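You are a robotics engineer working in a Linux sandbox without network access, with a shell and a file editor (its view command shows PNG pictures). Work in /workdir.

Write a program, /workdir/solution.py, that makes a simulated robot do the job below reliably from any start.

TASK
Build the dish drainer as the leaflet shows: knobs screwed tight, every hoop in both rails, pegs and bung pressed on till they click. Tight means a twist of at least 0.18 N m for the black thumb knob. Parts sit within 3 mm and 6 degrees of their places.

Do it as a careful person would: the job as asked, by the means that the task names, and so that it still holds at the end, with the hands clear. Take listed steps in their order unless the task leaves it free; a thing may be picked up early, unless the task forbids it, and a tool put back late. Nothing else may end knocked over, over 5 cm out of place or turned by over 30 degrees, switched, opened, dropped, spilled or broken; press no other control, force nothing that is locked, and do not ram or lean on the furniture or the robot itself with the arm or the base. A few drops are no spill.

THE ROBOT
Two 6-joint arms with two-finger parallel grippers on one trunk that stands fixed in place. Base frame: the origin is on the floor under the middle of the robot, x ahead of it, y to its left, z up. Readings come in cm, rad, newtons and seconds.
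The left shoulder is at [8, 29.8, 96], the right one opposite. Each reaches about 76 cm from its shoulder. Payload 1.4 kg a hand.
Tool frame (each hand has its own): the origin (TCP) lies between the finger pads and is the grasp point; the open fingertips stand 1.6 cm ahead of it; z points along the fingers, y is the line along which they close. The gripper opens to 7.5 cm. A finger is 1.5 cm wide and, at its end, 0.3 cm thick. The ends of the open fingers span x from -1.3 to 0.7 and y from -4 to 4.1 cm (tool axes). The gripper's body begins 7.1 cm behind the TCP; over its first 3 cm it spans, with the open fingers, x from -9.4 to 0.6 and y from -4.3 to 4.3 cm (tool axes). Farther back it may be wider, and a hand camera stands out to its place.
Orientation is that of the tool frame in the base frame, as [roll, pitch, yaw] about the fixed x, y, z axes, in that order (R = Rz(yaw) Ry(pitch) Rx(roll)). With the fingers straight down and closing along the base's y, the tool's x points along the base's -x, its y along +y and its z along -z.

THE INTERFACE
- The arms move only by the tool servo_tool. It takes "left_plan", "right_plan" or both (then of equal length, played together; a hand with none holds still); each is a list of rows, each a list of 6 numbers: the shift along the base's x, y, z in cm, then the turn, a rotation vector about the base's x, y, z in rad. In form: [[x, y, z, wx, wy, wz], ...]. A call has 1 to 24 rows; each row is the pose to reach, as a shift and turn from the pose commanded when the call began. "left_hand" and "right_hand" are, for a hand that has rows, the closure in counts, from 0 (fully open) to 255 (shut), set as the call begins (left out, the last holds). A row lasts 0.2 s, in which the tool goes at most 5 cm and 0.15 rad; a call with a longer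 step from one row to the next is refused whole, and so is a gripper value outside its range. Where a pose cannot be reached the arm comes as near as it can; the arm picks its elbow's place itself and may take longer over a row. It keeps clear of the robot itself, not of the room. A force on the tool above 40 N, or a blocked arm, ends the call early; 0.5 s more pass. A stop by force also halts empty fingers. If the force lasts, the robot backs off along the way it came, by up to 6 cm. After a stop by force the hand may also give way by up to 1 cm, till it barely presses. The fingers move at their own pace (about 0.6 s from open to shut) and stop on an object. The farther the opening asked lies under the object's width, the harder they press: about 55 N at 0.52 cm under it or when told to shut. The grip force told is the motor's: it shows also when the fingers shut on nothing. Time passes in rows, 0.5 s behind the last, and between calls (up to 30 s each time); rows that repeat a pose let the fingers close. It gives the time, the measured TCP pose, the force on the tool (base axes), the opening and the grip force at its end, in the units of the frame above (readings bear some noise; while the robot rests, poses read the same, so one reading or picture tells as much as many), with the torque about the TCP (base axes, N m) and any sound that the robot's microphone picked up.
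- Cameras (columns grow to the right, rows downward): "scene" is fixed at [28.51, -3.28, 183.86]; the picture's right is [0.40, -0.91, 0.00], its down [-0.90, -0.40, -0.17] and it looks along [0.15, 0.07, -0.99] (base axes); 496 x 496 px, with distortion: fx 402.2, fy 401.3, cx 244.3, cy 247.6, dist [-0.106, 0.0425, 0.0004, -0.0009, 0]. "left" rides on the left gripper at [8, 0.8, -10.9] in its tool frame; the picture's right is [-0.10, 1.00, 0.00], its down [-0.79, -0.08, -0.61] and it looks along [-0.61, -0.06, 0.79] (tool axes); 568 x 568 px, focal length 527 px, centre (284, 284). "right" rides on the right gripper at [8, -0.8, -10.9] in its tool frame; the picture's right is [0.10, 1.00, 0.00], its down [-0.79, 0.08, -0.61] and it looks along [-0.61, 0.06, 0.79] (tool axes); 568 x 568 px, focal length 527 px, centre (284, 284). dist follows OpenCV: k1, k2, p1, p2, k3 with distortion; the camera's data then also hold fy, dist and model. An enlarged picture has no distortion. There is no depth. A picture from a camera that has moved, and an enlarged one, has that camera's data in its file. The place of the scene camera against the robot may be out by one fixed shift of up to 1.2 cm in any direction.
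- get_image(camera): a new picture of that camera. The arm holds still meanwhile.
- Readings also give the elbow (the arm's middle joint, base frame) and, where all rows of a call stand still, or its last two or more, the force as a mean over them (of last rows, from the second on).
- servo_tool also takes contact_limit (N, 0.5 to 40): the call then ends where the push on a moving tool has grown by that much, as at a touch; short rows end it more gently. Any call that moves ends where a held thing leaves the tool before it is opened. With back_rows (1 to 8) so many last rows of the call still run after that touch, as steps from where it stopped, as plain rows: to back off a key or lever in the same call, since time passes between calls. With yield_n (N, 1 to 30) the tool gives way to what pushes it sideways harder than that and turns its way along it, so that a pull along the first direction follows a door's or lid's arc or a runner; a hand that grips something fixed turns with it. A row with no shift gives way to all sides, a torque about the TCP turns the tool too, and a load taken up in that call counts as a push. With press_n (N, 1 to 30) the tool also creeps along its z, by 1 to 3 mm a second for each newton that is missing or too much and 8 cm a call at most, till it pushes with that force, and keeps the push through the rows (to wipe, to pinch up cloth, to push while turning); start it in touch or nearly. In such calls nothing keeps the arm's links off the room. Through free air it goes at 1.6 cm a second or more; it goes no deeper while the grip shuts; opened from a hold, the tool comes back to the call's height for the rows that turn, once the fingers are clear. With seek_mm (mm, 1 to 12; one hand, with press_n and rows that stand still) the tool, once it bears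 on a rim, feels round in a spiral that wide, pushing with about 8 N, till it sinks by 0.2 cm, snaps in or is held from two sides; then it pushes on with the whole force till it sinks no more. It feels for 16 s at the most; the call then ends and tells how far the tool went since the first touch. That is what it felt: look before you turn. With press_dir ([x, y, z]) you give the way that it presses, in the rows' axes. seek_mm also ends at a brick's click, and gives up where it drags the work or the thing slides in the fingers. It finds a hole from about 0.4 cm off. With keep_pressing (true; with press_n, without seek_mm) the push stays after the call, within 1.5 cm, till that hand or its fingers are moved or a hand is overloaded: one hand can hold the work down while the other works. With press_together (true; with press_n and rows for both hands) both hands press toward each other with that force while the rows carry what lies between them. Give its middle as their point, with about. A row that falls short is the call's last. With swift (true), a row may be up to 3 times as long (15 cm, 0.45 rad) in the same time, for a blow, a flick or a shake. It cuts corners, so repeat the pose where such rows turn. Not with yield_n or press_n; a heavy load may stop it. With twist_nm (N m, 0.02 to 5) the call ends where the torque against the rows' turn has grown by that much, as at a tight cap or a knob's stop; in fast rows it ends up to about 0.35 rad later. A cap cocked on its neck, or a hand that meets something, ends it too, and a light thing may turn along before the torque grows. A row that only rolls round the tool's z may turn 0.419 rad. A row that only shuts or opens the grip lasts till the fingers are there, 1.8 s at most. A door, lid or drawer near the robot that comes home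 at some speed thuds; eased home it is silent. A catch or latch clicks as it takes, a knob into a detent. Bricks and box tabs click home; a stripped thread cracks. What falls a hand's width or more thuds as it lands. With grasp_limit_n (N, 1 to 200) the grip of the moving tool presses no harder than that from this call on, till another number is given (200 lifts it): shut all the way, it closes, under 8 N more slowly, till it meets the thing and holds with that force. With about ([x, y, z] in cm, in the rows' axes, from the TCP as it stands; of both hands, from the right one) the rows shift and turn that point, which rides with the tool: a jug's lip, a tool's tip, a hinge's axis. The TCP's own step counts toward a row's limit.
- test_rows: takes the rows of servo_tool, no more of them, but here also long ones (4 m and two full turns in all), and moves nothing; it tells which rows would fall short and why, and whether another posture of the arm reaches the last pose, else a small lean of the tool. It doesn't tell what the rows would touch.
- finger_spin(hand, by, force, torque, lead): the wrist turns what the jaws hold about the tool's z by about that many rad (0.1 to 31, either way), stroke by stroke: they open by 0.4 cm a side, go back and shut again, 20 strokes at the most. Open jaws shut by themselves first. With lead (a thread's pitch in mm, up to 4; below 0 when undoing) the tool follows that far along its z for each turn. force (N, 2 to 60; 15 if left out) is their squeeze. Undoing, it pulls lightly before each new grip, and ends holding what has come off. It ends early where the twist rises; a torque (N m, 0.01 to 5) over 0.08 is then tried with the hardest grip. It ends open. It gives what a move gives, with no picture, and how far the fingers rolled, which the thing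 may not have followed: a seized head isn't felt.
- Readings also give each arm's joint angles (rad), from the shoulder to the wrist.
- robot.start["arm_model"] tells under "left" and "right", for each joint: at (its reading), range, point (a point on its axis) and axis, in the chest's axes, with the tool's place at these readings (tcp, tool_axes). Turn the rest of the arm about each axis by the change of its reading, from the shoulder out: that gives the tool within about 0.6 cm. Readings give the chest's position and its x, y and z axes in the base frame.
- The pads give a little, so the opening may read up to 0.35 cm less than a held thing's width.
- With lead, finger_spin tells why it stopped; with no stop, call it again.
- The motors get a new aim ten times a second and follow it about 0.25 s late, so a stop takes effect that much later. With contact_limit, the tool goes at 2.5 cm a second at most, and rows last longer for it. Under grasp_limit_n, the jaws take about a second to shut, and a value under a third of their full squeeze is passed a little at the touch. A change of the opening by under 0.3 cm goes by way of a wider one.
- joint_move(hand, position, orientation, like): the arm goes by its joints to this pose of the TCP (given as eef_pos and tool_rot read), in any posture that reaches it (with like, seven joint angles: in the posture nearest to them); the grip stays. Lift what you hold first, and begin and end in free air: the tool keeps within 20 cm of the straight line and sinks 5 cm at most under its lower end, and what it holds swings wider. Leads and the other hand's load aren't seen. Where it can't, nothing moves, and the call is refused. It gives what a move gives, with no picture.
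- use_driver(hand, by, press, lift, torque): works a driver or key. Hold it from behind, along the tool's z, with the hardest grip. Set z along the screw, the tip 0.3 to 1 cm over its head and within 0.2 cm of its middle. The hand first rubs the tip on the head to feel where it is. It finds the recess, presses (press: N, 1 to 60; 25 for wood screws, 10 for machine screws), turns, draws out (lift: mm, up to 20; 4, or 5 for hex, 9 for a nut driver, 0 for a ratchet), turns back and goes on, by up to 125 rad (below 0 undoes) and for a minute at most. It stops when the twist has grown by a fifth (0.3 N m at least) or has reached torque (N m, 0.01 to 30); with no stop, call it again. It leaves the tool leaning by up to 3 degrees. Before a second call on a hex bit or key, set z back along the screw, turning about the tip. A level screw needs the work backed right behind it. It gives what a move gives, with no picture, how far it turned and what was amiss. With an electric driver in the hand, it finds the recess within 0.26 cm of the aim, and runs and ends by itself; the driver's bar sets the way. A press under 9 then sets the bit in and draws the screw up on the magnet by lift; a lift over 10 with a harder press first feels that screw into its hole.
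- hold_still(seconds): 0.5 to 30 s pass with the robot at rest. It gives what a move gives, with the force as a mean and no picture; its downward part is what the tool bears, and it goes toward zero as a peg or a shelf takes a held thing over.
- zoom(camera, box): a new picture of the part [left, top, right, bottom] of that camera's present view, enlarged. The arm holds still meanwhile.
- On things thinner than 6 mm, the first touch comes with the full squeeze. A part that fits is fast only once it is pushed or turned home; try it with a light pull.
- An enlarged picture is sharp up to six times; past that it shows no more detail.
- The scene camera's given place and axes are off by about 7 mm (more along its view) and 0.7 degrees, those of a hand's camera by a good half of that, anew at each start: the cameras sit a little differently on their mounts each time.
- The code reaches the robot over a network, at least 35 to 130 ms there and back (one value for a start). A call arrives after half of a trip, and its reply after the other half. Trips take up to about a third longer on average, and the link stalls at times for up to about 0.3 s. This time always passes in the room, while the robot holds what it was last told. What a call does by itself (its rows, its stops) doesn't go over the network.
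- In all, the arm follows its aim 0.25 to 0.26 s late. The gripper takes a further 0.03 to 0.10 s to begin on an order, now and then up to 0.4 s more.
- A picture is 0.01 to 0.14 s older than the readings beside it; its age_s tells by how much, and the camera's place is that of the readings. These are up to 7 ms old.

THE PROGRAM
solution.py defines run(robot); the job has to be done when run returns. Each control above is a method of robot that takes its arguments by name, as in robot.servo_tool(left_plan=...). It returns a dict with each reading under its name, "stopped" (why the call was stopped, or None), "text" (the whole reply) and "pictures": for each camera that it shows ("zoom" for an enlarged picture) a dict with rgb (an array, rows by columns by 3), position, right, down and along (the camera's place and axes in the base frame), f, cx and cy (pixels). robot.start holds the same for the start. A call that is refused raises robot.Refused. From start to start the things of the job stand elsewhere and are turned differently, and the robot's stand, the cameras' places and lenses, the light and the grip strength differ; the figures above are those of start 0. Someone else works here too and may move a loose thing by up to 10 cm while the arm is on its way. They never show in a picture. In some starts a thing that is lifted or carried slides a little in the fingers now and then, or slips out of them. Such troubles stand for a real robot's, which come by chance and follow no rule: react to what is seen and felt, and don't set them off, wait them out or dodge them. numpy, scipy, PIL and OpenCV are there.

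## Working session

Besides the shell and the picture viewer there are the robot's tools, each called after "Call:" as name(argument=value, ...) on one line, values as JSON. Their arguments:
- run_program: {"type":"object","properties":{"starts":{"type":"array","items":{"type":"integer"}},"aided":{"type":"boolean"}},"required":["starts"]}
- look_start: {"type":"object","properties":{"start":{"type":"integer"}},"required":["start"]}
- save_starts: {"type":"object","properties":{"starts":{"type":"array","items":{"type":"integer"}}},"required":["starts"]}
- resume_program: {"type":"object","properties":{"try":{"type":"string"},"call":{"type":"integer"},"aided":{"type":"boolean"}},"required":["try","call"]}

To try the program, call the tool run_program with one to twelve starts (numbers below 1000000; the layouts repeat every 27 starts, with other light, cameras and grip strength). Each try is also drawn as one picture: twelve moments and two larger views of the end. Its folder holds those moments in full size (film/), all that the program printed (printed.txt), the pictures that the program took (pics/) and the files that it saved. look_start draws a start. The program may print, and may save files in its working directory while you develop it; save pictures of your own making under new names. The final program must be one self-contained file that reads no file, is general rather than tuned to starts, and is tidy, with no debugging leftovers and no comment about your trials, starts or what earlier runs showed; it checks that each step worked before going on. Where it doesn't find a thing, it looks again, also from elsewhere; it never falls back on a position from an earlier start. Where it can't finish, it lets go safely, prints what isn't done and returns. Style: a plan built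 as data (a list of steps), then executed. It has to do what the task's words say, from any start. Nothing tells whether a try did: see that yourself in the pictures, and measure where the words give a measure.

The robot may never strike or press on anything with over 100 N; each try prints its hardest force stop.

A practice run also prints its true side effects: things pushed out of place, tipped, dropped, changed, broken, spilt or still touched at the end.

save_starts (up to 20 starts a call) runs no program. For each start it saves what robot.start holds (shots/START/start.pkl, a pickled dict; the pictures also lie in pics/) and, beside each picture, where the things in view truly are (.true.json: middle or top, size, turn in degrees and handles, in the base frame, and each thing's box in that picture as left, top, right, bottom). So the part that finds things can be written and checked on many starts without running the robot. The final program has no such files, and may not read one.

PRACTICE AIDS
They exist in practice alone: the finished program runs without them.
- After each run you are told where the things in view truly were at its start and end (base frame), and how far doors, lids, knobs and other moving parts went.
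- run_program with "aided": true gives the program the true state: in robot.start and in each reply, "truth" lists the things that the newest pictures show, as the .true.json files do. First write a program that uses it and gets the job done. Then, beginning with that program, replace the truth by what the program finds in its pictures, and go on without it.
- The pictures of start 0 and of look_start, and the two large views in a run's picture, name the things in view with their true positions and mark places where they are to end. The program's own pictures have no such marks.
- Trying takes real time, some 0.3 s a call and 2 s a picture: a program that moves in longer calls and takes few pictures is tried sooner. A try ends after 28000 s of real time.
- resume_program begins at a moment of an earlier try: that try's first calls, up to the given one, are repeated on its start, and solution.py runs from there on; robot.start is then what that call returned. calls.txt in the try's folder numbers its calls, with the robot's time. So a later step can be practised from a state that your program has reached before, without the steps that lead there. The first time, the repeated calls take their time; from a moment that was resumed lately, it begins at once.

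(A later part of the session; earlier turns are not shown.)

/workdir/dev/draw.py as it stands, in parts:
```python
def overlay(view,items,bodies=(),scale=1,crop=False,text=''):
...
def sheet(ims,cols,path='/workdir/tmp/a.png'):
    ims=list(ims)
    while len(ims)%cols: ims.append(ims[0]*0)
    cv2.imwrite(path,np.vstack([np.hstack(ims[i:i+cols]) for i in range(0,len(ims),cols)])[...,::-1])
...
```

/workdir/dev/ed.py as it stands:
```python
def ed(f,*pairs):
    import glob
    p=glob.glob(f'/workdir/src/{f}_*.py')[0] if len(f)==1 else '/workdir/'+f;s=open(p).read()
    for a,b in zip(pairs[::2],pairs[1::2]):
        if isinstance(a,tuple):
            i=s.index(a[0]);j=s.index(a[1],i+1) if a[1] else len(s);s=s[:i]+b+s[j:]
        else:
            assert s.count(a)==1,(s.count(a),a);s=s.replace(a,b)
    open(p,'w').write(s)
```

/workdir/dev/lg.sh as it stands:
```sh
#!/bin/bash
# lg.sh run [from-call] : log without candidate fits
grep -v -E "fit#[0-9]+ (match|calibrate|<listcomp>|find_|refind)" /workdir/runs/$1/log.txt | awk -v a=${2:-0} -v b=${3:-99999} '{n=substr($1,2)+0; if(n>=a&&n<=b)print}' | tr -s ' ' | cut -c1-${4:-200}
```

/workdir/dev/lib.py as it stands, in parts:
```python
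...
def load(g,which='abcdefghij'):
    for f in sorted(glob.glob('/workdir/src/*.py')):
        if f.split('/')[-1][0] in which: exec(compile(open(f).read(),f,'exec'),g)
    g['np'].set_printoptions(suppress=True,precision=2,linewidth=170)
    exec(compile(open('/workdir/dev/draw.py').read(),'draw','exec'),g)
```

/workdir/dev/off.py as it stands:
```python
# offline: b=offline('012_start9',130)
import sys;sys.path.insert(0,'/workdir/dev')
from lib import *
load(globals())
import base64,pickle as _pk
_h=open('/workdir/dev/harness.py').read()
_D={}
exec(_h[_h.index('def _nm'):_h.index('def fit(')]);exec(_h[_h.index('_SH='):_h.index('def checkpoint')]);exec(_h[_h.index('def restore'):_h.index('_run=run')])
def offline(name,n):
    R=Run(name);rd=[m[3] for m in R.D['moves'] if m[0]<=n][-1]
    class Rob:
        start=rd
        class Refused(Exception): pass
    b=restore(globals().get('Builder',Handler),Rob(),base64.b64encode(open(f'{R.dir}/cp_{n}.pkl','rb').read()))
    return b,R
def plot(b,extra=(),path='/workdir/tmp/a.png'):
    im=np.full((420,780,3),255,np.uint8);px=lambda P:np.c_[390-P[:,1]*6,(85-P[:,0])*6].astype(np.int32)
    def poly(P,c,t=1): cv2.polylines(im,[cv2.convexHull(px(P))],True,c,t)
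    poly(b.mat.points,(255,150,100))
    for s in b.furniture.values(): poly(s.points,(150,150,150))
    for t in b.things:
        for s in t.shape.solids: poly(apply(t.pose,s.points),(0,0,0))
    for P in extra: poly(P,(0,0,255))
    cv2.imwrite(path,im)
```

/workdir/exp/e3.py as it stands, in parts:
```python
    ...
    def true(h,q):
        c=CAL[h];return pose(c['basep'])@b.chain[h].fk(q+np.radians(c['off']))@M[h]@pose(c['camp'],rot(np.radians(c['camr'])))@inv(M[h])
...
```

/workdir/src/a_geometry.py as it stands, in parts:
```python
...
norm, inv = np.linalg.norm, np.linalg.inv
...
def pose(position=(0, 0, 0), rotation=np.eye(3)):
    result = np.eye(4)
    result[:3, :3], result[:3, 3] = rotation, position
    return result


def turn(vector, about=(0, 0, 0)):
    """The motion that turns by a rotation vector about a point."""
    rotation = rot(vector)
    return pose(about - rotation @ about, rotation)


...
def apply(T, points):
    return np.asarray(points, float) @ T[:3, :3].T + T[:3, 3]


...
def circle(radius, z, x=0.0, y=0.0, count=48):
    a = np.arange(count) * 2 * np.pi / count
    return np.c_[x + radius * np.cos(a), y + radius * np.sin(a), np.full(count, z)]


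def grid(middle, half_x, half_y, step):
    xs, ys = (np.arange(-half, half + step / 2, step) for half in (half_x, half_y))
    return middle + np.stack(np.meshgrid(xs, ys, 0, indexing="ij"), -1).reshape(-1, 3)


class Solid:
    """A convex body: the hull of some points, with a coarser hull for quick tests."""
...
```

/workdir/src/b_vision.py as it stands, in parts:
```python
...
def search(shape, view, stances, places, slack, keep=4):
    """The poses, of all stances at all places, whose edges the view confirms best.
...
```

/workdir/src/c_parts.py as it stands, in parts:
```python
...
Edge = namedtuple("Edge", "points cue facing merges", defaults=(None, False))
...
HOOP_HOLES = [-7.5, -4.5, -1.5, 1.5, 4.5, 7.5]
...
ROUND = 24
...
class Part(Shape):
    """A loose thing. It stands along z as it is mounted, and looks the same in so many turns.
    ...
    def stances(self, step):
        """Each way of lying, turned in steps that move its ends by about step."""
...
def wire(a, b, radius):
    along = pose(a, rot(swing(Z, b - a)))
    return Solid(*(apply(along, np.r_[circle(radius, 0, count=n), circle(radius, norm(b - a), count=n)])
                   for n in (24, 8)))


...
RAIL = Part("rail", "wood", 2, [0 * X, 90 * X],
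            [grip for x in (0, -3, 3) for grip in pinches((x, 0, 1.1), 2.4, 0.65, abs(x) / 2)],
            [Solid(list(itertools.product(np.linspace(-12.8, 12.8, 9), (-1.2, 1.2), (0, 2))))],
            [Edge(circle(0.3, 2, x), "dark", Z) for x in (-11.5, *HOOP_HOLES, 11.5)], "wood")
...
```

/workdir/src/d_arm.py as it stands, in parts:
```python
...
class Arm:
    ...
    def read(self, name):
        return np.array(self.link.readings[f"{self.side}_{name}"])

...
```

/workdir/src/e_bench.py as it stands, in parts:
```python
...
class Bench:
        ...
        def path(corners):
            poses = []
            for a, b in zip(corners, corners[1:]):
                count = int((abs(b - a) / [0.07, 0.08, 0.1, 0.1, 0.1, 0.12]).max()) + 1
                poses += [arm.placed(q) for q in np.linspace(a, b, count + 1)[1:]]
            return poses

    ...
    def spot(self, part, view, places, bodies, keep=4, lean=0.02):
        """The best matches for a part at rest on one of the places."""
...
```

```bash
cd /workdir && cat dev/lib.py dev/draw.py dev/mv.py dev/t_stock.py; ls shots shots/2 tmp runs/022_start9 | head -120; python -c "
import json,glob
f=glob.glob('shots/2/**/*scene*.true.json',recursive=True);print(f);print(open(f[0]).read()[:1500])"
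```

```text
import os;os.environ["OPENBLAS_NUM_THREADS"]="1"
import glob,pickle,sys,time
def load(g,which='abcdefghij'):
    for f in sorted(glob.glob('/workdir/src/*.py')):
        if f.split('/')[-1][0] in which: exec(compile(open(f).read(),f,'exec'),g)
    g['np'].set_printoptions(suppress=True,precision=2,linewidth=170)
    exec(compile(open('/workdir/dev/draw.py').read(),'draw','exec'),g)
def overlay(view,items,bodies=(),scale=1,crop=False,text=''):
    im=cv2.resize(np.clip(view.rgb,0,255).astype(np.uint8),None,fx=scale,fy=scale,interpolation=cv2.INTER_CUBIC);U=[]
    for shape,T,col in items:
        P,N,c=shape.visible_edges(T,view,bodies);u=(view.project(P)+.5)*scale-.5;U.append(u)
        for a in u: cv2.circle(im,tuple(int(round(x*16)) for x in a),12,col,-1,cv2.LINE_AA,4)
    U=np.vstack(U) if U else []
    if crop and len(U):
        c=(U.min(0)+U.max(0))/2;r=int(min((U.max(0)-U.min(0)).max()*.6+12,im.shape[0]/2));c=np.clip(c,r,im.shape[0]-r).astype(int)
        im=im[c[1]-r:c[1]+r,c[0]-r:c[0]+r]
    if crop: im=cv2.resize(im,(crop,crop),interpolation=cv2.INTER_AREA)
    im=np.ascontiguousarray(im)
    if text: cv2.putText(im,text,(3,12),0,.42,(0,0,0),3);cv2.putText(im,text,(3,12),0,.42,(255,255,0),1)
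    return im
def sheet(ims,cols,path='/workdir/tmp/a.png'):
    ims=list(ims)
    while len(ims)%cols: ims.append(ims[0]*0)
    cv2.imwrite(path,np.vstack([np.hstack(ims[i:i+cols]) for i in range(0,len(ims),cols)])[...,::-1])
class Run:
    balance=1.
    def __init__(s,name):
        s.dir=sorted(glob.glob(f'/workdir/runs/{name}'))[-1];s.D=pickle.load(open(s.dir+'/log.pkl','rb'))
        s.files=sorted([f for f in glob.glob(s.dir+'/pics/*.png') if not f.split('/')[-1].startswith('000_')],key=lambda f:int(f.split('/')[-1].split('_')[0]))
        s.views=s.D['views'];s.fits=s.D['fits']
    def view(s,k):
        v=s.views[k]
        return View(dict(v,rgb=cv2.imread(s.files[v['n']])[...,::-1]),v['camera'],[(Solid(p),T,m) for p,T,m in v['hidden']],v.get('balance',s.balance))
    def pic(s,n): return s.view(max(k for k,v in enumerate(s.views) if v['n']==n))
def six(v): return np.asarray(v)*[1,1,1,57.3,57.3,57.3]
exec(open('/workdir/dev/off.py').read())
R=Run(sys.argv[1]);s=sys.argv[2]
for n,name,k,r in R.D['moves']:
    if int(sys.argv[3])<=n<=int(sys.argv[4]): print(n,r['time_s'],k,r[s+'_eef_pos'],r[s+'_tool_rot'],'F',r[s+'_contact_force'],r[s+'_torque'],r[s+'_gripper_width'],r.get('lag',''))
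from lib import *
load(globals())
from multiprocessing import Pool
def one(n):
    cv2.setNumThreads(1)
    R=Run(n);b=Bench.__new__(Bench);b.base=Thing(BASE,R.D['base']);b.things=[b.base];b.furniture={'leaflet':block((80,90),(0,1),(0,1))};R.balance=R.pic(1).whitening(apply(b.base.pose,WHITE_FLOOR));b.whole_scene=R.pic(0);b.whole_scene.camera=R.pic(2).camera;b.find_mat();b.find_leaflet();t=time.time()
    b.take_stock([R.pic(k) for k in range(2,10)])
    print(n,'mat',b.mat.middle[:2]-b.base.pose[:2,3],b.mat.half[:2],len(b.things),R.balance,b.furniture['leaflet'].middle[:2]-b.base.pose[:2,3],round(time.time()-t),'s')
    ims=[overlay(t.dev[1],[(t.shape,t.pose,(255,0,0))],scale=2,crop=96,text=f'{t.shape.name[:4]} {t.dev[0]:.2f} {angle(t.pose[:3,2],Z)/DEG:.0f}') for t in b.things[1:] if t.shape is not HOOP]
    return ims+[ims[0]*0]*(13-len(ims))
sheet(sum(Pool(2).map(one,['009_start0','009_start6']+[f'010_start{s}' for s in(2,3,7,8,10,11,16)],1),[]),13)
runs/022_start9:
calls.txt
cp_358.pkl
cp_383.pkl
cp_407.pkl
film
film.png
log.pkl
log.txt
pics
printed.txt
solution.py

shots:
0
1
10
11
12
13
14
15
16
2
3
4
5
6
7
8
9

shots/2:
pics
start.pkl

tmp:
a.png
b.png
e.py
pnp9.pkl
t1.py
t2.py
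['shots/2/pics/000_scene.true.json']
{"time_s": 0.0, "things": [{"name": "drainer base", "centre": [60.9, 3.4, 76.5], "size": [39.6, 19.6, 3.7], "yaw": -90.0, "tilt": 0, "foot_top_z": [74.7, 78.4], "box": [152, 200, 309, 288]}, {"name": "beech rail", "centre": [37.4, 12.8, 75.7], "size": [25.6, 2.4, 2.0], "yaw": -96.0, "tilt": 0, "foot_top_z": [74.7, 76.7], "box": [154, 325, 259, 342]}, {"name": "beech rail", "centre": [46.4, 8.4, 75.7], "size": [25.6, 2.4, 2.0], "yaw": -90.0, "tilt": 0, "foot_top_z": [74.7, 76.7], "box": [168, 284, 270, 310]}, {"name": "wire hoop", "centre": [43.7, 34.4, 80.2], "size": [10.6, 0.5, 10.3], "yaw": -90.0, "tilt": 2, "foot_top_z": [75.1, 85.4], "box": [90, 308, 137, 324]}, {"name": "wire hoop", "centre": [48.3, 34.4, 80.2], "size": [10.6, 0.5, 10.3], "yaw": -90.0, "tilt": 2, "foot_top_z": [75.1, 85.4], "box": [89, 290, 136, 306]}, {"name": "wire hoop", "centre": [52.9, 34.4, 80.2], "size": [10.6, 0.5, 10.3], "yaw": -90.0, "tilt": 2, "foot_top_z": [75.1, 85.4], "box": [88, 273, 135, 290]}, {"name": "wire hoop", "centre": [57.5, 34.4, 80.2], "size": [10.6, 0.5, 10.3], "yaw": -90.0, "tilt": 2, "foot_top_z": [75.1, 85.4], "box": [87, 255, 133, 273]}, {"name": "wire hoop", "centre": [62.1, 34.4, 80.2], "size": [10.6, 0.5, 10.3], "yaw": -90.0, "tilt": 2, "foot_top_z": [75.1, 85.4], "box": [87, 238, 131, 257]}, {"name": "wire hoop", "centre": [66.7, 34.4, 80.2], "size": [10.6, 0.5, 10.3], "yaw": -90.0, "tilt": 2, "foot_top_z": [75.1, 85.4], "box": [86, 222, 131, 241]}, {"name": "cutlery cu
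```

View /workdir/start0/pics/000_scene.png

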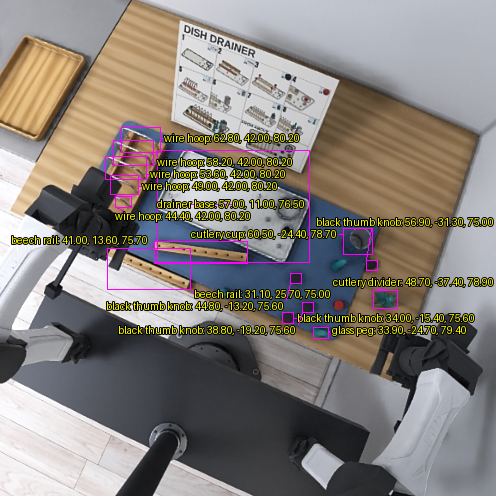

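```bash
cd /workdir && python -c "
import json,glob
ab={'drainer base':'B','beech rail':'R','cutlery cup':'C','cutlery divider':'D','black thumb knob':'K','glass peg':'P'}
for s in range(17):
    T=json.load(open(f'shots/{s}/pics/000_scene.true.json'))['things']
    print(s,' '.join(f\"{ab.get(t['name'],t['name'])}({t['centre'][0]:.0f},{t['centre'][1]:.0f},{t['foot_top_z'][0]-74:.1f}\"+(f\" y{t['yaw']:.0f}\" if t['name'] in('beech rail','drainer base') else '')+(f\" T{t['tilt']}\" if t['tilt'] else '')+')' for t in T if t['name']!='wire hoop'))
"; cat runs/022_start9/printed.txt | tail -5; ./dev/lg.sh 022_start9 0 420 170 | head -120
```

```text
0 B(57,11,0.7 y-90) R(31,26,0.0 y91) R(41,14,0.7 y106) C(60,-24,0.7) D(49,-37,0.0) K(45,-13,0.7) K(34,-15,0.7) K(57,-31,0.0 T3) K(39,-19,0.7) P(34,-25,0.7)
1 B(57,11,0.7 y-90) R(36,16,0.7 y-90) R(42,16,0.7 y-90) C(50,-28,0.7) D(40,-17,0.7) K(44,0,0.7) K(43,-26,0.7) K(41,-32,0.0) K(39,-9,0.7) P(34,-24,0.7)
2 B(61,3,0.7 y-90) R(37,13,0.7 y-96) R(46,8,0.7 y-90) C(74,-26,-0.3 T12) D(61,-28,0.7) K(48,-16,0.7) K(43,-18,0.7) K(38,-12,0.7) K(55,-20,0.7) P(38,-32,0.7)
3 B(57,11,0.7 y-90) R(31,17,0.0 y-91) R(42,16,0.7 y-90) C(42,-3,0.7) D(38,-15,0.7) K(60,-27,0.7) K(39,-36,0.0) K(70,-17,-0.4 T25) K(31,-8,-0.6 T85) P(46,-36,-0.8 T95)
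4 B(52,6,0.7 y-90) R(29,15,0.7 y-79) R(38,11,0.7 y-90) C(64,-22,0.7) D(54,-19,0.7) K(35,-8,0.7) K(26,-22,-0.6 T85) K(29,-27,0.7) K(28,-32,0.7) P(48,-44,0.0)
5 B(52,1,0.7 y-90) R(31,11,0.7 y95) R(38,6,0.7 y-90) C(59,-24,0.7) D(57,-39,0.7) K(34,-10,0.7) K(55,-32,0.7) K(72,-27,0.0) K(26,-31,0.0) P(29,-20,0.7)
6 B(52,-4,0.7 y-90) R(27,8,0.0 y85 T14) R(38,1,0.7 y-90) C(55,-53,0.0) D(30,-14,0.7) K(39,-40,0.7) K(61,-38,0.7) K(34,-36,0.7) K(26,-22,0.0) P(56,-39,0.7)
7 B(54,5,0.7 y-89) R(32,11,0.7 y-90) R(38,11,0.7 y-90) C(65,-28,0.0 T12) D(44,-32,0.7) K(26,11,0.0) K(31,-40,0.0) K(39,-22,0.7) K(26,-23,0.0) P(37,-40,0.0)
8 B(57,3,0.7 y-89) R(36,8,0.7 y-89) R(42,8,0.7 y-89) C(38,-31,0.7) D(55,-23,0.7) K(32,-24,-0.2 T23) K(43,-47,0.0) K(31,-10,0.0) K(57,-30,0.7) P(36,-14,0.7)
9 B(52,4,0.7 y-90) R(31,9,0.7 y-90) R(37,9,0.7 y-90) C(42,-28,0.7) D(56,-34,0.7) K(27,-41,0.0) K(45,-48,0.0) K(29,-17,0.7) K(39,-21,0.7) P(34,-11,0.7)
10 B(52,11,0.7 y-90) R(32,16,0.7 y-90) R(38,16,0.7 y-90) C(34,-10,0.7) D(48,-14,0.7) K(27,24,-0.3 T25) K(48,-20,0.7) K(26,-13,0.0) K(29,-18,0.7) P(42,-16,0.7)
11 B(52,6,0.7 y-90) R(32,11,0.7 y-90) R(38,11,0.7 y-90) C(50,-42,0.0) D(49,-23,0.7) K(41,-29,0.7) K(35,-30,0.7) K(36,-40,0.0 T180) K(27,1,-0.2 T23) P(33,-16,0.7)
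12 B(52,8,0.7 y-90) R(30,17,0.7 y100) R(38,12,0.7 y-90) C(62,-30,0.7) D(44,-28,0.7) K(52,-18,0.7) K(36,-25,0.7) K(26,-26,0.0) K(43,-42,0.0) P(53,-36,0.0)
13 B(56,5,0.7 y-89) R(36,10,0.7 y-89) R(42,10,0.7 y-89) C(64,-22,0.7) D(55,-29,0.7) K(31,-17,0.0) K(52,-44,0.0) K(31,-27,-0.5 T85) K(46,-25,0.7) P(65,-31,0.7)
14 B(57,-3,0.7 y-89) R(36,2,0.7 y-89) R(42,2,0.7 y-89) C(69,-37,0.7) D(58,-53,0.0) K(45,-42,0.7) K(39,-25,0.7) K(41,-53,0.0) K(32,-29,0.0) P(38,-17,0.7)
15 B(52,11,0.7 y-90) R(32,16,0.7 y-90) R(38,8,0.7 y93) C(66,-18,-0.1 T11) D(53,-35,0.0) K(28,-25,0.7) K(41,-30,0.7) K(34,-14,0.7) K(28,-15,0.7) P(51,-21,0.7)
16 B(52,-1,0.7 y-90) R(32,4,0.7 y-90) R(38,4,0.7 y-90) C(50,-26,0.7) D(44,-47,-1.7 T90) K(26,-1,0.0) K(26,-35,-0.6 T85) K(30,-24,0.7) K(29,-17,0.7) P(34,-36,0.7)
                ~~~~~~~~~~^^^^^^
  File "solution.py", line 1601, in fetch
    raise Trouble(f"the {part.name} cannot be gripped as it has to be")
<run_path>.Trouble: the divider cannot be gripped as it has to be
calls 865 pics 122 sim 2076.2 real 1355 cpu 171
[326 p-1 0s] MOUNT 
[326 p-1 0s] EXAMINE hoop@[35.22 36.41 74.69] T1
[330 p0 897s] PICK hoop@[34.39 36.22 74.46] T2 move(left c=3.6 g=0.00 z0=[ 0.36 0.03 -0.93] to [38.85 0.5 74.9 ] x1=[-1. 0.09 0. ])
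[342 p3 924s] fit#20 check_hold hoop s=0.66 n=159 at [38.71 0.4 79.88] d=[-0.04 -0.32 0.02 -1.68 0.39 -0.11]
[342 p3 924s] fit#21 check_hold hoop s=0.70 n=164 at [38.58 0.44 79.99] d=[-0.17 -0.28 0.13 -1.7 1.22 -0.28]
[342 p3 924s] fit#22 track_base Assembly s=0.67 n=372 at [38.87 2.76 74.41] d=[-0.15 0.27 0.12 -0.54 0.02 0.41]
[342 p3 924s] standoff [ 0.02 -0.45 4.77 0.03 -0.4 4.9 ] hold [ 0.08 3.44 10.07] basez 0.8233638083394084
[344 p4 926s] fit#23 check_hold hoop s=0.70 n=160 at [38.53 0.95 77.63] d=[-0.02 -0.02 0.01 -0.07 0.16 -0.08]
[344 p4 926s] fit#24 check_hold hoop s=0.71 n=163 at [38.4 1.02 77.73] d=[-0.15 0.05 0.11 0.12 0.85 -0.33]
[344 p4 926s] fit#25 track_base Assembly s=0.70 n=365 at [38.93 2.72 74.43] d=[ 0.06 -0.05 0.01 -0.5 0.1 -0.11]
[344 p4 926s] standoff [-0.26 0.17 2.5 -0.26 0.17 2.63] hold [ 0.1 3.42 10.06] basez 0.8476452782915231
[345 p4 928s] ready [-0.12 0.09 2.45 -0.12 0.09 2.54]
[346 p4 930s] enter [-0.06 0.15 1.69 -0.06 0.13 1.74] 2.0 [-1.4 0.7 2.2] [-0.02 0.11 0.03]
[349 p5 932s] fit#26 check_hold hoop s=0.70 n=161 at [38.9 0.75 77.63] d=[-0.03 0.03 0.01 0.13 0.17 -0.09]
[349 p5 932s] fit#27 check_hold hoop s=0.70 n=163 at [38.8 0.81 77.72] d=[-0.13 0.08 0.09 0.27 0.67 -0.28]
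[349 p5 932s] fit#28 track_base Assembly s=0.68 n=357 at [38.88 2.75 74.45] d=[-0.05 0.02 0. -0.51 0.07 0.05]
[349 p5 932s] standoff [ 0.17 -0.04 2.51 0.17 -0.01 2.57] hold [ 0.14 3.44 10.05] basez 0.8697250586941294
[350 p5 934s] ready [-0.06 0.13 2.16 -0.06 0.15 2.26]
[351 p5 936s] enter [-0.06 -0. 1.44 -0.06 0.02 1.5 ] 2.0 [ 3.9 -2.9 0.4] [0. 0.08 0.02]
[352 p5 937s] laid [-0.03 -0.02 0.45 -0.03 0. 0.46] [-1.1 0.8 3.2] [ 0.02 0.11 -0.01]
[353 p5 939s] press 3 [-0.08 -0.3 -0.29 -0.08 -0.25 -0.26] [ 4.9 -1.6 6.5] [ 0.16 0.03 -0.09]
[354 p6 939s] fit#29 check_hold hoop s=0.69 n=146 at [38.64 0.72 74.82] d=[ 0.01 0.23 0. 1.32 -0.05 0. ]
[354 p6 939s] fit#30 check_hold hoop s=0.74 n=148 at [38.5 0.87 74.86] d=[-0.13 0.38 0.04 2.09 0.65 -0.32]
[354 p6 939s] fit#31 track_base Assembly s=0.66 n=376 at [38.79 2.67 74.32] d=[-0.09 -0.09 -0.15 -0.44 0.26 -0.19]
[354 p6 939s] standoff [ 0.01 0.04 -0.14 0.01 0.05 -0.14] hold [0.14 3.65 9.96] basez 0.7401448650877995
[354 p6 939s] LET_GO left
[357 p7 944s] fit#32 track_base Assembly s=0.66 n=363 at [38.84 2.66 74.46] d=[ 0.04 -0.01 0.12 -0.51 0.03 0.08]
[357 p7 944s] fit#33 height hoop s=0.71 n=132 at [38.68 0.67 75.16] d=[0.01 0. 0.06 0.3 0.43 0.02]
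[357 p7 944s] fit#34 height hoop s=0.69 n=132 at [38.68 0.67 75.36] d=[ 0. -0. -0.34 -0.08 0.24 -0.01]
[357 p7 944s] HEIGHT 0.06268938237570865
[358 p7 945s] CHECKPOINT 358 
[358 p7 945s] MOUNT 
[358 p7 945s] EXAMINE hoop@[39.82 36.25 74.75] T1
[361 p8 951s] PICK hoop@[39.76 36.06 74.49] T2 move(left c=3.9 g=0.00 z0=[ 0.41 -0.01 -0.91] to [38.92 3.66 74.9 ] x1=[-1. 0.08 -0. ])
[372 p11 973s] fit#51 check_hold hoop s=0.65 n=163 at [38.79 4.01 79.51] d=[-0.09 -0.18 0.02 -0.93 0.22 -0.02]
[372 p11 973s] fit#52 check_hold hoop s=0.67 n=165 at [38.69 4.06 79.64] d=[-0.19 -0.13 0.15 -0.96 0.54 -0.13]
[372 p11 973s] fit#53 track_base Assembly s=0.69 n=375 at [38.86 2.78 74.37] d=[ 0.02 0.12 0.08 -0.59 0.14 0.1 ]
[372 p11 973s] standoff [-0.18 0.2 4.54 -0.18 0.13 4.54] hold [0.08 3.56 9.5 ] basez 0.7835376490791504
[374 p12 976s] fit#54 check_hold hoop s=0.68 n=163 at [39.07 4.25 77.33] d=[-0.02 0.02 0.01 0.1 0.06 -0.03]
[374 p12 976s] fit#55 check_hold hoop s=0.68 n=164 at [38.96 4.32 77.42] d=[-0.13 0.09 0.11 0.27 0.56 -0.24]
[374 p12 976s] fit#56 track_base Assembly s=0.66 n=386 at [38.89 2.78 74.33] d=[ 0.03 -0.01 -0.02 -0.57 0.27 0. ]
[374 p12 976s] standoff [0.05 0.48 2.4 0.05 0.42 2.38] hold [0.1 3.57 9.49] basez 0.7488859991808141
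[375 p12 978s] ready [0.03 0.49 2.12 0.03 0.43 2.11]
[376 p12 979s] enter [-0. 0.14 1.13 -0. 0.11 1.17] 2.0 [-1. -0.7 2.5] [-0.01 0.08 0.03]
[377 p12 981s] laid [ 0.03 0.22 -0.17 0.03 0.21 -0.14] [-0.2 0.4 5.2] [ 0.14 0.09 -0.02]
[378 p12 982s] press 3 [ 0.04 0. -0.19 0.04 -0. -0.16] [ 1.3 -1.2 4.9] [ 0.1 0.15 -0.04]
[379 p13 982s] fit#57 check_hold hoop s=0.70 n=148 at [38.99 3.8 74.78] d=[-0.02 0.02 0.02 0.08 0.04 -0.03]
[379 p13 982s] fit#58 check_hold hoop s=0.74 n=151 at [38.93 3.85 74.9 ] d=[-0.08 0.07 0.13 0.09 0.24 -0.16]
[379 p13 982s] fit#59 track_base Assembly s=0.61 n=383 at [38.9 2.77 74.31] d=[ 0.01 -0.02 -0.02 -0.41 0.2 -0.05]
[379 p13 982s] standoff [ 0.01 0.04 -0.16 0.01 0.03 -0.11] hold [0.12 3.58 9.46] basez 0.7230990222481921
[379 p13 982s] LET_GO left
[382 p14 987s] fit#60 track_base Assembly s=0.68 n=342 at [38.91 2.77 74.45] d=[ 0.01 -0. 0.15 -0.55 0.04 0. ]
[382 p14 987s] fit#61 height hoop s=0.69 n=130 at [39. 3.76 75.21] d=[ 0.01 -0. 0.15 0.84 0.32 0.02]
[382 p14 987s] fit#62 height hoop s=0.67 n=131 at [38.99 3.76 75.41] d=[ 0. -0.01 -0.25 0.44 0.12 -0.03]
[382 p14 987s] HEIGHT 0.14557079166058884
[383 p14 988s] CHECKPOINT 383 
[383 p14 988s] MOUNT 
[383 p14 988s] EXAMINE cup@[ 41.6 -28. 74.28] T0
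[386 p15 995s] PICK cup@[ 41.39 -27.95 74.34] T0 move(right c=2.7 g=0.25 z0=[ 0.12 0.03 -0.99] to [ 42.89 -12.21 74.9 ] x1=[-0.9 -0.42 -0.13])
[396 p18 1012s] fit#87 check_hold cup s=0.40 n=235 at [ 42.87 -12.01 78.97] d=[ 0.05 0.05 0.02 0.18 -0.28 -0. ]
[396 p18 1012s] fit#88 check_hold cup s=0.44 n=239 at [ 42.89 -11.98 79.02] d=[ 0.08 0.08 0.07 1.14 -1.54 0.04]
[396 p18 1012s] fit#89 track_base Assembly s=0.57 n=222 at [38.76 2.74 74.17] d=[-0.15 -0.03 -0.11 -0.16 0.04 -0.03]
[396 p18 1012s] standoff [0.21 0.13 4.14] hold [0.54 0.02 6.92] basez 0.5877362340017385
[398 p19 1014s] fit#90 check_hold cup s=0.43 n=238 at [ 42.52 -12.12 76.66] d=[ 0.01 0.02 -0.01 0.08 -0.09 -0. ]
[398 p19 1014s] fit#91 check_hold cup s=0.47 n=239 at [ 42.53 -12.1 76.72] d=[ 0.02 0.04 0.05 0.93 -1.22 0.03]
[398 p19 1014s] fit#92 track_base Assembly s=0.62 n=192 at [38.77 2.78 74.16] d=[ 0.01 0.04 -0.05 -0.22 0.11 -0.03]
[398 p19 1014s] standoff [-0.17 0.15 1.83] hold [0.52 0.03 6.93] basez 0.5775845667132415
[399 p19 1016s] ready [-0.09 0.13 1.55]
[400 p19 1017s] enter [0.08 0.11 0.56] 1.2000000000000002 [-0.7 0.4 1.8] [0.01 0.03 0.05]
[401 p19 1018s] laid [0.09 0.07 0.03] [-0.3 0. 1.8] [0.04 0.05 0.05]
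[402 p19 1020s] press 3 [ 0.06 0.04 -0.12] [-0.9 -0.2 6.2] [-0.08 -0.09 0.04]
[403 p20 1020s] fit#93 check_hold cup s=0.40 n=207 at [ 42.76 -12.14 74.72] d=[-0.01 -0.01 0.01 -0.01 0.06 -0. ]
[403 p20 1020s] fit#94 check_hold cup s=0.43 n=214 at [ 42.76 -12.14 74.8 ] d=[-0.01 -0. 0.09 0.72 -1.33 0.01]
[403 p20 1020s] fit#95 track_base Assembly s=0.60 n=203 at [38.75 2.82 74.12] d=[-0.02 0.04 -0.09 -0.13 0.15 -0.02]
[403 p20 1020s] standoff [ 0.04 -0.01 -0.05] hold [0.54 0.03 6.92] basez 0.5413821151929454
[403 p20 1020s] LET_GO right
[406 p21 1024s] fit#96 track_base Assembly s=0.58 n=163 at [38.79 2.92 74.22] d=[ 0.04 0.1 0.07 -0.21 -0.04 0. ]
[406 p21 1024s] fit#97 height cup s=0.56 n=216 at [ 42.74 -12.05 74.93] d=[-0.01 0. 0.03 0.25 -0.08 -0. ]
[406 p21 1024s] fit#98 height cup s=0.56 n=216 at [ 42.74 -12.06 74.93] d=[-0.01 -0. -0.56 0.24 -0.1 -0. ]
[406 p21 1024s] HEIGHT 0.038812898014654706
[407 p21 1025s] CHECKPOINT 407 
[407 p21 1025s] MOUNT 
[407 p21 1025s] EXAMINE divider@[ 55.86 -34.62 74.23] T1
[410 p22 1030s] SET_ASIDE divider@[ 55.66 -33.87 74.22] T0 [38.54 -0.07 74.28]
[410 p22 1030s] PICK divider@[ 55.66 -33.87 74.22] T0 move(right c=5.0 g=1.00 z0=[ 0.32 -0.38 -0.87] to [52.86 -0.24 74.28] x1=[-0.61 -0.61 -0.5 ])
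[418 p24 1047s] PUT_DOWN right [52.86 -0.24 74.28]
[420 p25 1052s] fit#111 check_hold divider s=0.69 n=100 at [52.78 -0.39 77.05] d=[-0. -0. 0.01 -0.02 0.02 0.01]
[420 p25 1052s] fit#112 check_hold divider s=0.68 n=100 at [52.77 -0.4 77.06] d=[-0.01 -0.01 0.02 0.01 0. 0.03]
```

```bash
cd /workdir && ./dev/lg.sh 014_start9 130 330 150 | grep -v "fit#" | head -70; sed -n 1,12p runs/012_start9/printed.txt; grep -n "CHECKPOINT\|SURVEY" runs/012_start9/log.txt; cat exp/x7.py
```

```text
[130 p-1 0s] EXAMINE peg@[ 33.52 -10.58 74.36] T2
[133 p0 384s] SET_ASIDE peg@[33.41 -9.86 74.14] T0 [ 40. -30. 96.] 
[133 p0 384s] PICK peg@[33.41 -9.86 74.14] T0 move(right c=2.5 g=0.00 z0=[-0. 0. -1.] to [ 36.36 -33.24 74.28] x1=[-0.87 0.5 -0. ])
[141 p2 403s] PUT_DOWN right [ 36.36 -33.24 74.28]
[145 p3 414s] LET_GO right
[148 p3 422s] EXAMINE rail@[31.1 10.41 74.47] T2
[151 p4 430s] SET_ASIDE rail@[31.19 9.87 74.32] T0 [40. 30. 96.] 
[151 p4 430s] PICK rail@[31.19 9.87 74.32] T0 move(left c=3.0 g=0.00 z0=[-0.01 -0. -1. ] to [40.86 49.26 73.58] x1=[-1. 0. -0.])
[154 p5 438s] TROUBLE in pick the rail has moved
[154 p5 438s] RECOVER
[156 p5 441s] EXAMINE rail@[31.19 9.87 74.32] T0
[160 p6 452s] SET_ASIDE rail@[33.11 6.75 74.55] T1 [40. 30. 96.] 
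[160 p6 452s] PICK rail@[33.11 6.75 74.55] T1 move(left c=4.1 g=0.00 z0=[-0.01 0. -1. ] to [40.86 49.26 73.58] x1=[-1. 0. -0.])
[168 p8 472s] PUT_DOWN left [40.86 49.26 73.58]
[173 p9 486s] LET_GO left
[176 p9 495s] EXAMINE rail@[37.3 9.75 74.28] T0
[179 p10 503s] SET_ASIDE rail@[37.29 9.81 74.28] T0 [40. 30. 96.] 
[179 p10 503s] PICK rail@[37.29 9.81 74.28] T0 move(left c=2.7 g=0.00 z0=[ 0.01 -0. -1. ] to [40.86 55.26 73.58] x1=[-1. 0. -0.])
[187 p12 521s] PUT_DOWN left [40.86 55.26 73.58]
[192 p13 536s] LET_GO left
[195 p13 544s] EXAMINE knob@[ 28.24 -16.79 74.42] T1
[199 p14 555s] SET_ASIDE knob@[ 28.06 -16.56 74.46] T0 [ 40. -30. 96.] 
[199 p14 555s] PICK knob@[ 28.06 -16.56 74.46] T0 move(right c=4.0 g=0.50 z0=[-0.22 -0.13 -0.97] to [ 34.86 -27.24 74.28] x1=[ 0.48 -0.84 0.26])
[207 p16 578s] PUT_DOWN right [ 34.86 -27.24 74.28]
[211 p17 588s] LET_GO right
[214 p17 596s] PULL_BASE [37.67 2.76 74.28]
[228 p18 631s] CHECK_BASE
[233 p19 644s] CHECKPOINT 233 pulled
[233 p19 644s] MOUNT 
[233 p19 644s] EXAMINE rail@[40.75 49.23 73.59] T1
[237 p20 656s] LOSE rail@[40.75 49.23 73.59] T1
[237 p20 656s] SURVEY [40.76 49.22 74.59]
[255 p27 712s] TROUBLE in lose the rail was not where it had been
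[255 p27 712s] RECOVER
[257 p27 716s] MOUNT 
[257 p27 716s] EXAMINE rail@[40.78 55.28 73.58] T1
[260 p28 725s] PICK rail@[40.67 55.49 73.28] T1 move(left c=3.0 g=0.25 z0=[ 0.13 0.02 -0.99] to [44.25 7.7 74.9 ] x1=[ 0.08 0.99 -0.13])
[268 p30 743s] ALIGN left 
[271 p31 750s] standoff [-0.07 -0.19 6.21 -0.07 -0.28 6.33] hold [ 0.13 -0.01 1.93] basez 0.808336694355873
[273 p32 755s] standoff [0.17 0.11 3.69 0.17 0.21 3.59] hold [ 0.13 -0.01 1.93] basez 0.847450632011757
[275 p33 760s] standoff [-0.19 -0.36 3.1 -0.19 -0.37 3.09] hold [ 0.13 -0.01 1.92] basez 0.9361914251944086
[277 p34 765s] standoff [-0.08 0.09 3.57 -0.08 0.05 3.65] hold [ 0.14 -0.01 1.92] basez 0.9455545703768848
[279 p35 770s] standoff [0.1 0.28 3.87 0.1 0.24 3.83] hold [ 0.14 -0.01 1.92] basez 0.8973714809451394
[279 p35 770s] ENTER left 
[281 p35 779s] enter [0.11 0.01 2.08 0.11 0.13 2.03] 3.1 [-5. 3.6 -1.4]
[281 p35 779s] -> True
[283 p35 789s] PRESS left 3
[284 p35 791s] press 3 [ 0.09 -0.14 -0.29 0.09 -0.03 -0.4 ] [-5.7 3.7 10.5] [-0.4 -0.08 -0.02] None
[285 p36 791s] standoff [ 0.09 -0. -0.22 0.09 0.08 -0.38] hold [ 0.14 -0.01 1.93] basez 0.852818178281666
[285 p36 791s] PRESS left 0
[286 p36 793s] press 0 [ 0.11 0.07 0. 0.11 0.18 -0.18] [ 1.5 -0.2 -1.8] [-0.06 -0.03 0.02] None
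[286 p36 793s] LET_GO left
[291 p37 802s] CHECKPOINT 291 rail
[291 p37 802s] MOUNT 
[291 p37 802s] EXAMINE rail@[46.49 48.79 73.35] T4
[295 p38 813s] PICK rail@[46.6 48.98 73.36] T1 move(left c=2.8 g=0.25 z0=[ 0.13 -0.01 -0.99] to [34.4 8.53 74.9 ] x1=[ 0.08 0.99 -0.13])
[303 p40 830s] ALIGN left 
[306 p41 837s] standoff [-0.06 -0.15 6.15 -0.06 -0.31 6.2 ] hold [ 0.22 -0.01 1.96] basez 0.8686367691187087
[308 p42 843s] standoff [ 0. -0.19 3.35 0. -0.14 3.29] hold [ 0.22 -0.01 1.96] basez 0.9117870849857326
[310 p43 848s] standoff [-0.22 -0.3 3.29 -0.22 -0.26 3.4 ] hold [ 0.22 -0.01 1.96] basez 0.9939894173657251
[312 p44 853s] standoff [0.08 0.35 3.77 0.08 0.3 3.63] hold [ 0.23 -0.01 1.95] basez 0.8838237953791293
[314 p45 858s] standoff [-0.01 -0.31 3.41 -0. -0.3 3.5 ] hold [ 0.23 -0.01 1.94] basez 0.9657196015611476
[314 p45 858s] ENTER left 
[316 p45 865s] enter [ 0.12 -0.07 2.44 0.12 -0.05 2.41] 3.1 [-5.1 3.9 0.6]
[316 p45 865s] -> True
[318 p45 874s] PRESS left 3
[319 p45 876s] press 3 [ 0.07 -0.03 -0.13 0.07 -0.04 -0.28] [ 2.5 -1.7 3.8] [-0.18 0.04 0. ] None
[320 p46 876s] standoff [ 0.06 -0.01 -0.05 0.06 -0.09 -0.29] hold [ 0.24 -0.01 1.93] basez 0.9320267587054616
[320 p46 876s] PRESS left 0
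[321 p46 878s] press 0 [ 0.11 0.01 0.09 0.11 -0.05 -0.15] [ 4.7 -4.8 -3.4] [-0.02 0.05 -0.03] None
Traceback (most recent call last):
  File "solution.py", line 1633, in run
    try: _run(robot)
         ~~~~^^^^^^^
  File "solution.py", line 1558, in run
    b.bring_base_near();b.link.call('hold_still',seconds=.5);checkpoint(b)
    ~~~~~~~~~~~~~~~~~^^
  File "solution.py", line 1542, in bring_base_near
    self.set_aside(thing, foot + 34 * X, [lane])
    ~~~~~~~~~~~~~~^^^^^^^^^^^^^^^^^^^^^^^^^^^^^^
  File "solution.py", line 1601, in g
    try: r=f(self,*a,**k)
135:[93 p26 246s] SURVEY
1253:[130 p44 374s] CHECKPOINT 130 
def cp(b,n=''): b.link.call('hold_still',seconds=.5);checkpoint(b,n)
def run(robot):
    b=restore(Builder,robot,STATE)
    arm,step=b.attempt(b.fetch,PLAN[4]);thing=arm.held
    row=b.stroke(arm,step);say(len(row));step=row[0]
    b.align(arm,step)
    def st(n,s):
        t=min((t for t in b.link.readings.get('truth',[]) if 'knob' in t['name']),key=lambda t:abs(t['centre'][1]+4),default=None)
        say(n,b.standoff(arm,s).ravel(),arm.read('contact_force'),arm.read('torque'),'lag',_six(change(arm.order,arm.reading))[5].round(1),arm.opening,arm.read('grasp_force'),t and (t['centre'],t['yaw']))
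    arm.creep(b.above(arm,step,step.entry-.8),.25);st('down',step)
    arm.play([b.above(arm,s,.3) for s in row[1:]],rest=1);st('turned',row[-1])
    n=0
    for k in range(18):
        arm.play([arm.aim]+[b.above(arm,s,.35) for s in row[::3][::-1]],swift=True,**arm.fingers(5));st('back',step)
        if k%4==0 or n: v=arm.look();b.track_base(v,step.seat[:3,3]);f=fit(KNOB,b.base.pose@raised(step.seat,.3),[v],(.03,.03,.5,1,1,.1));say('h',(inv(b.base.pose@step.seat)@f.pose)[:3,3])
        arm.set_opening(0,[15,20,30,45][n]);st('shut',step)
        arm.play([b.above(arm,s,.35) for s in row[::3]],swift=True);st('turned',row[-1])
        if arm.read('torque')[2]>.2:
            n+=1
            if n==1: 
                arm.set_opening(5);thing.mounted=True;thing.pose=b.base.pose@step.seat;cp(b)
        if n==4: break
    b.let_go(arm);arm.look()
```

```bash
cd /workdir && cat > tmp/t1.py <<'E'
exec(open('/workdir/dev/off.py').read())
b,R=offline('014_start9',233)
box=Solid(list(itertools.product(np.linspace(-12.8, 12.8, 9), (-1.2, 1.2), (0, 2))))
holes=[Edge(circle(0.3, 2, x), "dark", Z) for x in (-11.5, *HOOP_HOLES, 11.5)]
top=box.points[box.points[:,2]>1]
V={'wood':RAIL,'any':Part("rail","wood",2,[0*X,90*X],[],[box],holes,"any"),'any+top':Part("rail","wood",2,[0*X,90*X],[],[box],holes+[Edge(top,'any')],"any")}
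ims=[]
for p,at in((20,(40.75,49.23)),(28,(40.7,55.3)),(38,(40.75,49.2)),(6,(31.2,9.9))):
    v=R.pic(p)
    if p==6: b.base.pose[0,3]=52
    for k,part in V.items():
        t=time.time()
        ms=b.spot(part,v,grid(np.r_[at,75],11,11,.5),[],8,.1)
        ms.sort(key=lambda m:-m.evidence)
        print(p,k,f'{time.time()-t:.1f}s',[(round(m.likeness,2),m.count,apply(m.pose,part.middle)[:2].round(1).tolist(),round(m.pose[2,2])) for m in ms[:5]])
    ims.append(cv2.resize(overlay(v,[(part,ms[0].pose,(255,0,0))],text=str(p)),(480,480)))
sheet(ims,2)
E
python tmp/t1.py | sed 's/np.float64//g'
```

```text
20 wood 0.9s [((0.63), 185, [40.8, 55.5], 1), ((0.58), 171, [46.4, 49.5], 1), ((0.45), 64, [44.9, 41.1], 0), ((0.42), 64, [44.9, 41.1], 0), ((0.4), 58, [46.7, 41.1], 0)]
20 any 1.1s [((0.87), 171, [46.7, 49.4], 1), ((0.7), 69, [46.5, 47.0], 0), ((0.7), 69, [46.5, 47.0], 0), ((0.66), 64, [48.2, 47.0], 0), ((0.51), 54, [47.7, 41.1], 0)]
20 any+top 0.7s [((0.75), 131, [46.3, 46.9], 0), ((0.69), 119, [48.1, 46.9], 0), ((0.69), 110, [45.2, 41.3], 0), ((0.7), 103, [46.5, 47.0], 0), ((0.64), 84, [49.3, 41.2], 0)]
28 wood 0.8s [((0.64), 197, [40.6, 55.5], 1), ((0.64), 197, [40.5, 55.5], 1), ((0.62), 184, [46.3, 49.3], 1), ((0.45), 170, [43.5, 55.5], 1), ((0.41), 175, [49.4, 49.3], 1)]
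28 any 1.0s [((0.88), 184, [46.3, 49.3], 1), ((0.77), 197, [40.5, 55.5], 1), ((0.77), 79, [46.2, 49.3], 0), ((0.77), 79, [46.0, 49.3], 0), ((0.61), 80, [46.5, 47.1], 0)]
28 any+top 0.8s [((0.88), 259, [46.3, 49.3], 1), ((0.67), 153, [46.3, 49.1], 0), ((0.77), 116, [46.2, 49.3], 0), ((0.67), 147, [48.1, 49.1], 0), ((0.68), 122, [43.3, 47.1], 0)]
38 wood 1.1s [((0.69), 196, [46.6, 49.0], 1), ((0.69), 196, [46.6, 49.0], 1), ((0.49), 203, [43.3, 49.2], 1), ((0.49), 184, [49.6, 49.0], 1), ((0.49), 184, [49.5, 49.0], 1)]
38 any 1.2s [((0.76), 196, [46.6, 49.0], 1), ((0.75), 196, [46.5, 49.0], 1), ((0.58), 90, [46.6, 49.0], 0), ((0.56), 88, [45.2, 41.0], 0), ((0.55), 82, [47.9, 40.6], 0)]
38 any+top 0.8s [((0.79), 281, [46.6, 49.0], 1), ((0.79), 281, [46.6, 49.0], 1), ((0.68), 134, [46.3, 49.2], 0), ((0.51), 130, [45.3, 41.5], 0), ((0.51), 119, [47.8, 40.7], 0)]
6 wood 0.7s [((0.89), 198, [37.3, 9.7], 1), ((0.83), 161, [32.9, 0.2], 1), ((0.66), 185, [37.2, 6.8], 1), ((0.54), 171, [33.0, 3.7], 1), ((0.48), 164, [37.1, 0.7], 1)]
6 any 0.9s [((0.9), 198, [37.3, 9.7], 1), ((0.84), 161, [32.9, 0.2], 1), ((0.72), 66, [32.9, 0.3], 0), ((0.72), 66, [32.9, 0.3], 0), ((0.19), 73, [35.7, 3.5], 0)]
6 any+top 0.7s [((0.9), 280, [37.3, 9.8], 1), ((0.85), 223, [32.9, 0.2], 1), ((0.74), 100, [33.0, 1.5], 0), ((0.73), 97, [32.9, 0.2], 0), ((0.58), 127, [33.2, 0.3], 0)]
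```

View /workdir/tmp/a.png

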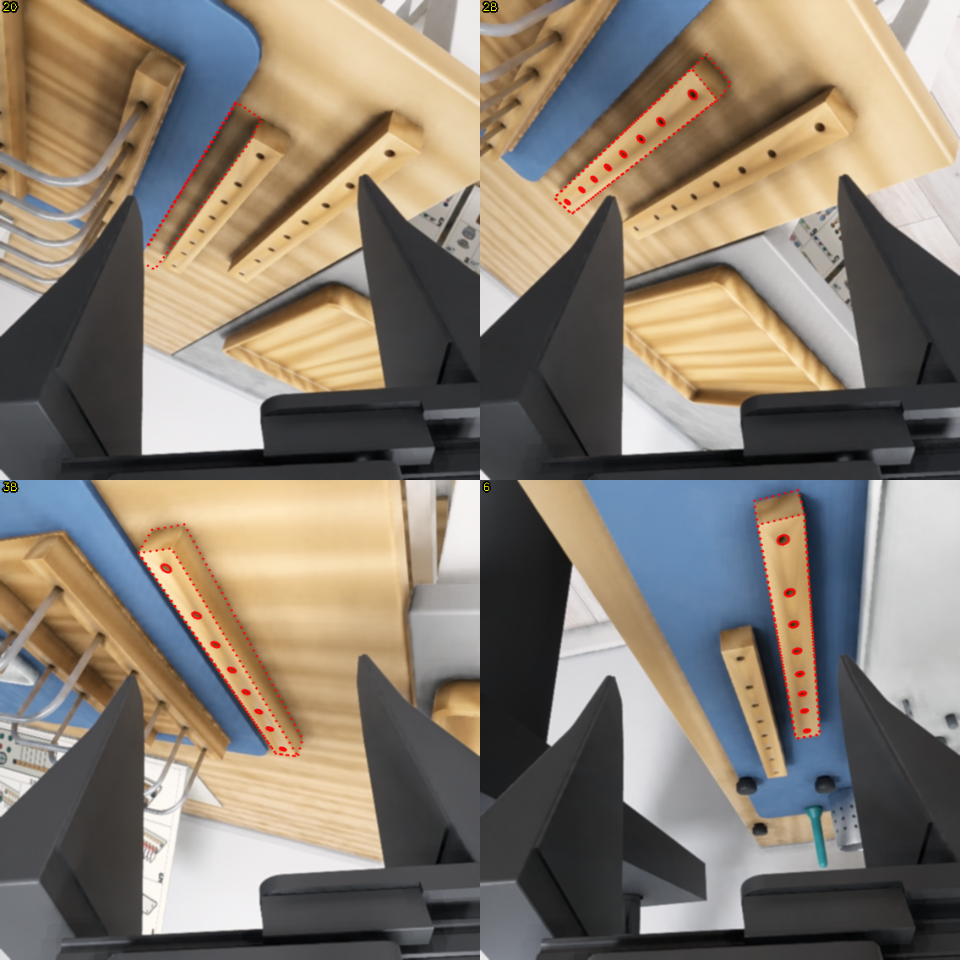

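```bash
cd /workdir && cat > tmp/e.py <<'E'
import sys;sys.path.insert(0,'/workdir/dev')
from ed import ed
ed('c',('    def stances(self, step):','def wire('),'''    def stances(self, rest, step):
        """A way of lying, turned in steps that move its ends by about step."""
        turns = self.turns if abs(rest[2, 2]) > 0.99 else 1
        extent = norm(apply(rest, self.points)[:, :2], axis=1).max()
        count = 1 if turns == ROUND else int(2 * np.pi * extent / step / turns) + 1
        return [turn(Z * 2 * np.pi * k / count / turns) @ rest for k in range(count)]


''')
ed('e','''        guesses = search(part, view, part.stances(2 * slack), places, slack, keep)
''','''        guesses = [guess for k, rest in enumerate(part.rests)
                   for guess in search(part, view, part.stances(rest, 2 * slack), places, slack, 2 if k else keep)]
''')
E
python tmp/e.py && sed -i "s/^V=.*/V={'wood':RAIL,'wood+top':Part('rail','wood',2,[0*X,90*X],[],[box],holes+[Edge(top,'wood')],'wood'),'any+top':Part('rail','wood',2,[0*X,90*X],[],[box],holes+[Edge(top,'wood')],'any')}/; s/\[\],8,.1/[],4,.1/" tmp/t1.py && python tmp/t1.py | sed 's/np.float64//g'
```

```text
20 wood 0.7s [((0.63), 185, [40.8, 55.5], 1), ((0.58), 171, [46.4, 49.5], 1), ((0.57), 172, [46.5, 49.5], 1), ((0.45), 64, [44.9, 41.1], 0), ((0.34), 126, [47.4, 41.0], 1)]
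20 wood+top 0.8s [((0.47), 239, [46.5, 49.5], 1), ((0.5), 111, [44.9, 41.2], 0), ((0.43), 99, [47.1, 41.2], 0), ((0.29), 174, [47.1, 41.1], 1), ((0.29), 229, [42.3, 41.2], 1)]
20 any+top 1.2s [((0.63), 239, [46.6, 49.5], 1), ((0.63), 239, [46.5, 49.5], 1), ((0.5), 95, [47.5, 41.2], 0), ((0.46), 113, [45.0, 41.1], 0), ((0.34), 170, [47.4, 41.1], 1)]
28 wood 0.7s [((0.64), 197, [40.6, 55.5], 1), ((0.62), 184, [46.3, 49.3], 1), ((0.45), 170, [43.5, 55.5], 1), ((0.41), 175, [49.4, 49.3], 1), ((0.37), 82, [45.2, 47.0], 0)]
28 wood+top 0.9s [((0.5), 259, [46.3, 49.3], 1), ((0.47), 280, [40.5, 55.5], 1), ((0.47), 280, [40.5, 55.4], 1), ((0.54), 122, [43.1, 47.1], 0), ((0.5), 124, [45.2, 47.0], 0)]
28 any+top 1.3s [((0.69), 259, [46.3, 49.3], 1), ((0.57), 280, [40.5, 55.5], 1), ((0.51), 245, [49.3, 49.3], 1), ((0.67), 122, [43.3, 47.1], 0), ((0.48), 277, [43.0, 49.3], 1)]
38 wood 0.8s [((0.69), 196, [46.6, 49.0], 1), ((0.69), 196, [46.6, 49.0], 1), ((0.49), 184, [49.5, 49.0], 1), ((0.44), 88, [45.0, 41.3], 0), ((0.43), 83, [47.1, 41.0], 0)]
38 wood+top 0.8s [((0.61), 281, [46.6, 49.0], 1), ((0.61), 281, [46.6, 49.0], 1), ((0.46), 296, [43.3, 49.2], 1), ((0.56), 134, [46.3, 49.3], 0), ((0.45), 263, [49.6, 49.0], 1)]
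38 any+top 1.2s [((0.65), 281, [46.6, 49.0], 1), ((0.65), 281, [46.5, 49.0], 1), ((0.66), 134, [46.3, 49.3], 0), ((0.49), 264, [49.5, 49.1], 1), ((0.49), 263, [49.6, 49.0], 1)]
6 wood 0.6s [((0.89), 198, [37.3, 9.7], 1), ((0.83), 161, [32.9, 0.2], 1), ((0.66), 185, [37.2, 6.8], 1), ((0.54), 171, [33.0, 3.7], 1), ((0.66), 66, [32.9, 0.3], 0)]
6 wood+top 0.6s [((0.88), 280, [37.3, 9.8], 1), ((0.8), 223, [32.9, 0.2], 1), ((0.54), 238, [33.1, 3.8], 1), ((0.51), 227, [37.1, 0.8], 1), ((0.67), 97, [32.9, 0.4], 0)]
6 any+top 1.2s [((0.89), 280, [37.3, 9.8], 1), ((0.8), 223, [32.9, 0.2], 1), ((0.61), 242, [37.2, 3.9], 1), ((0.55), 238, [33.1, 3.8], 1), ((0.73), 100, [33.0, 1.5], 0)]
```

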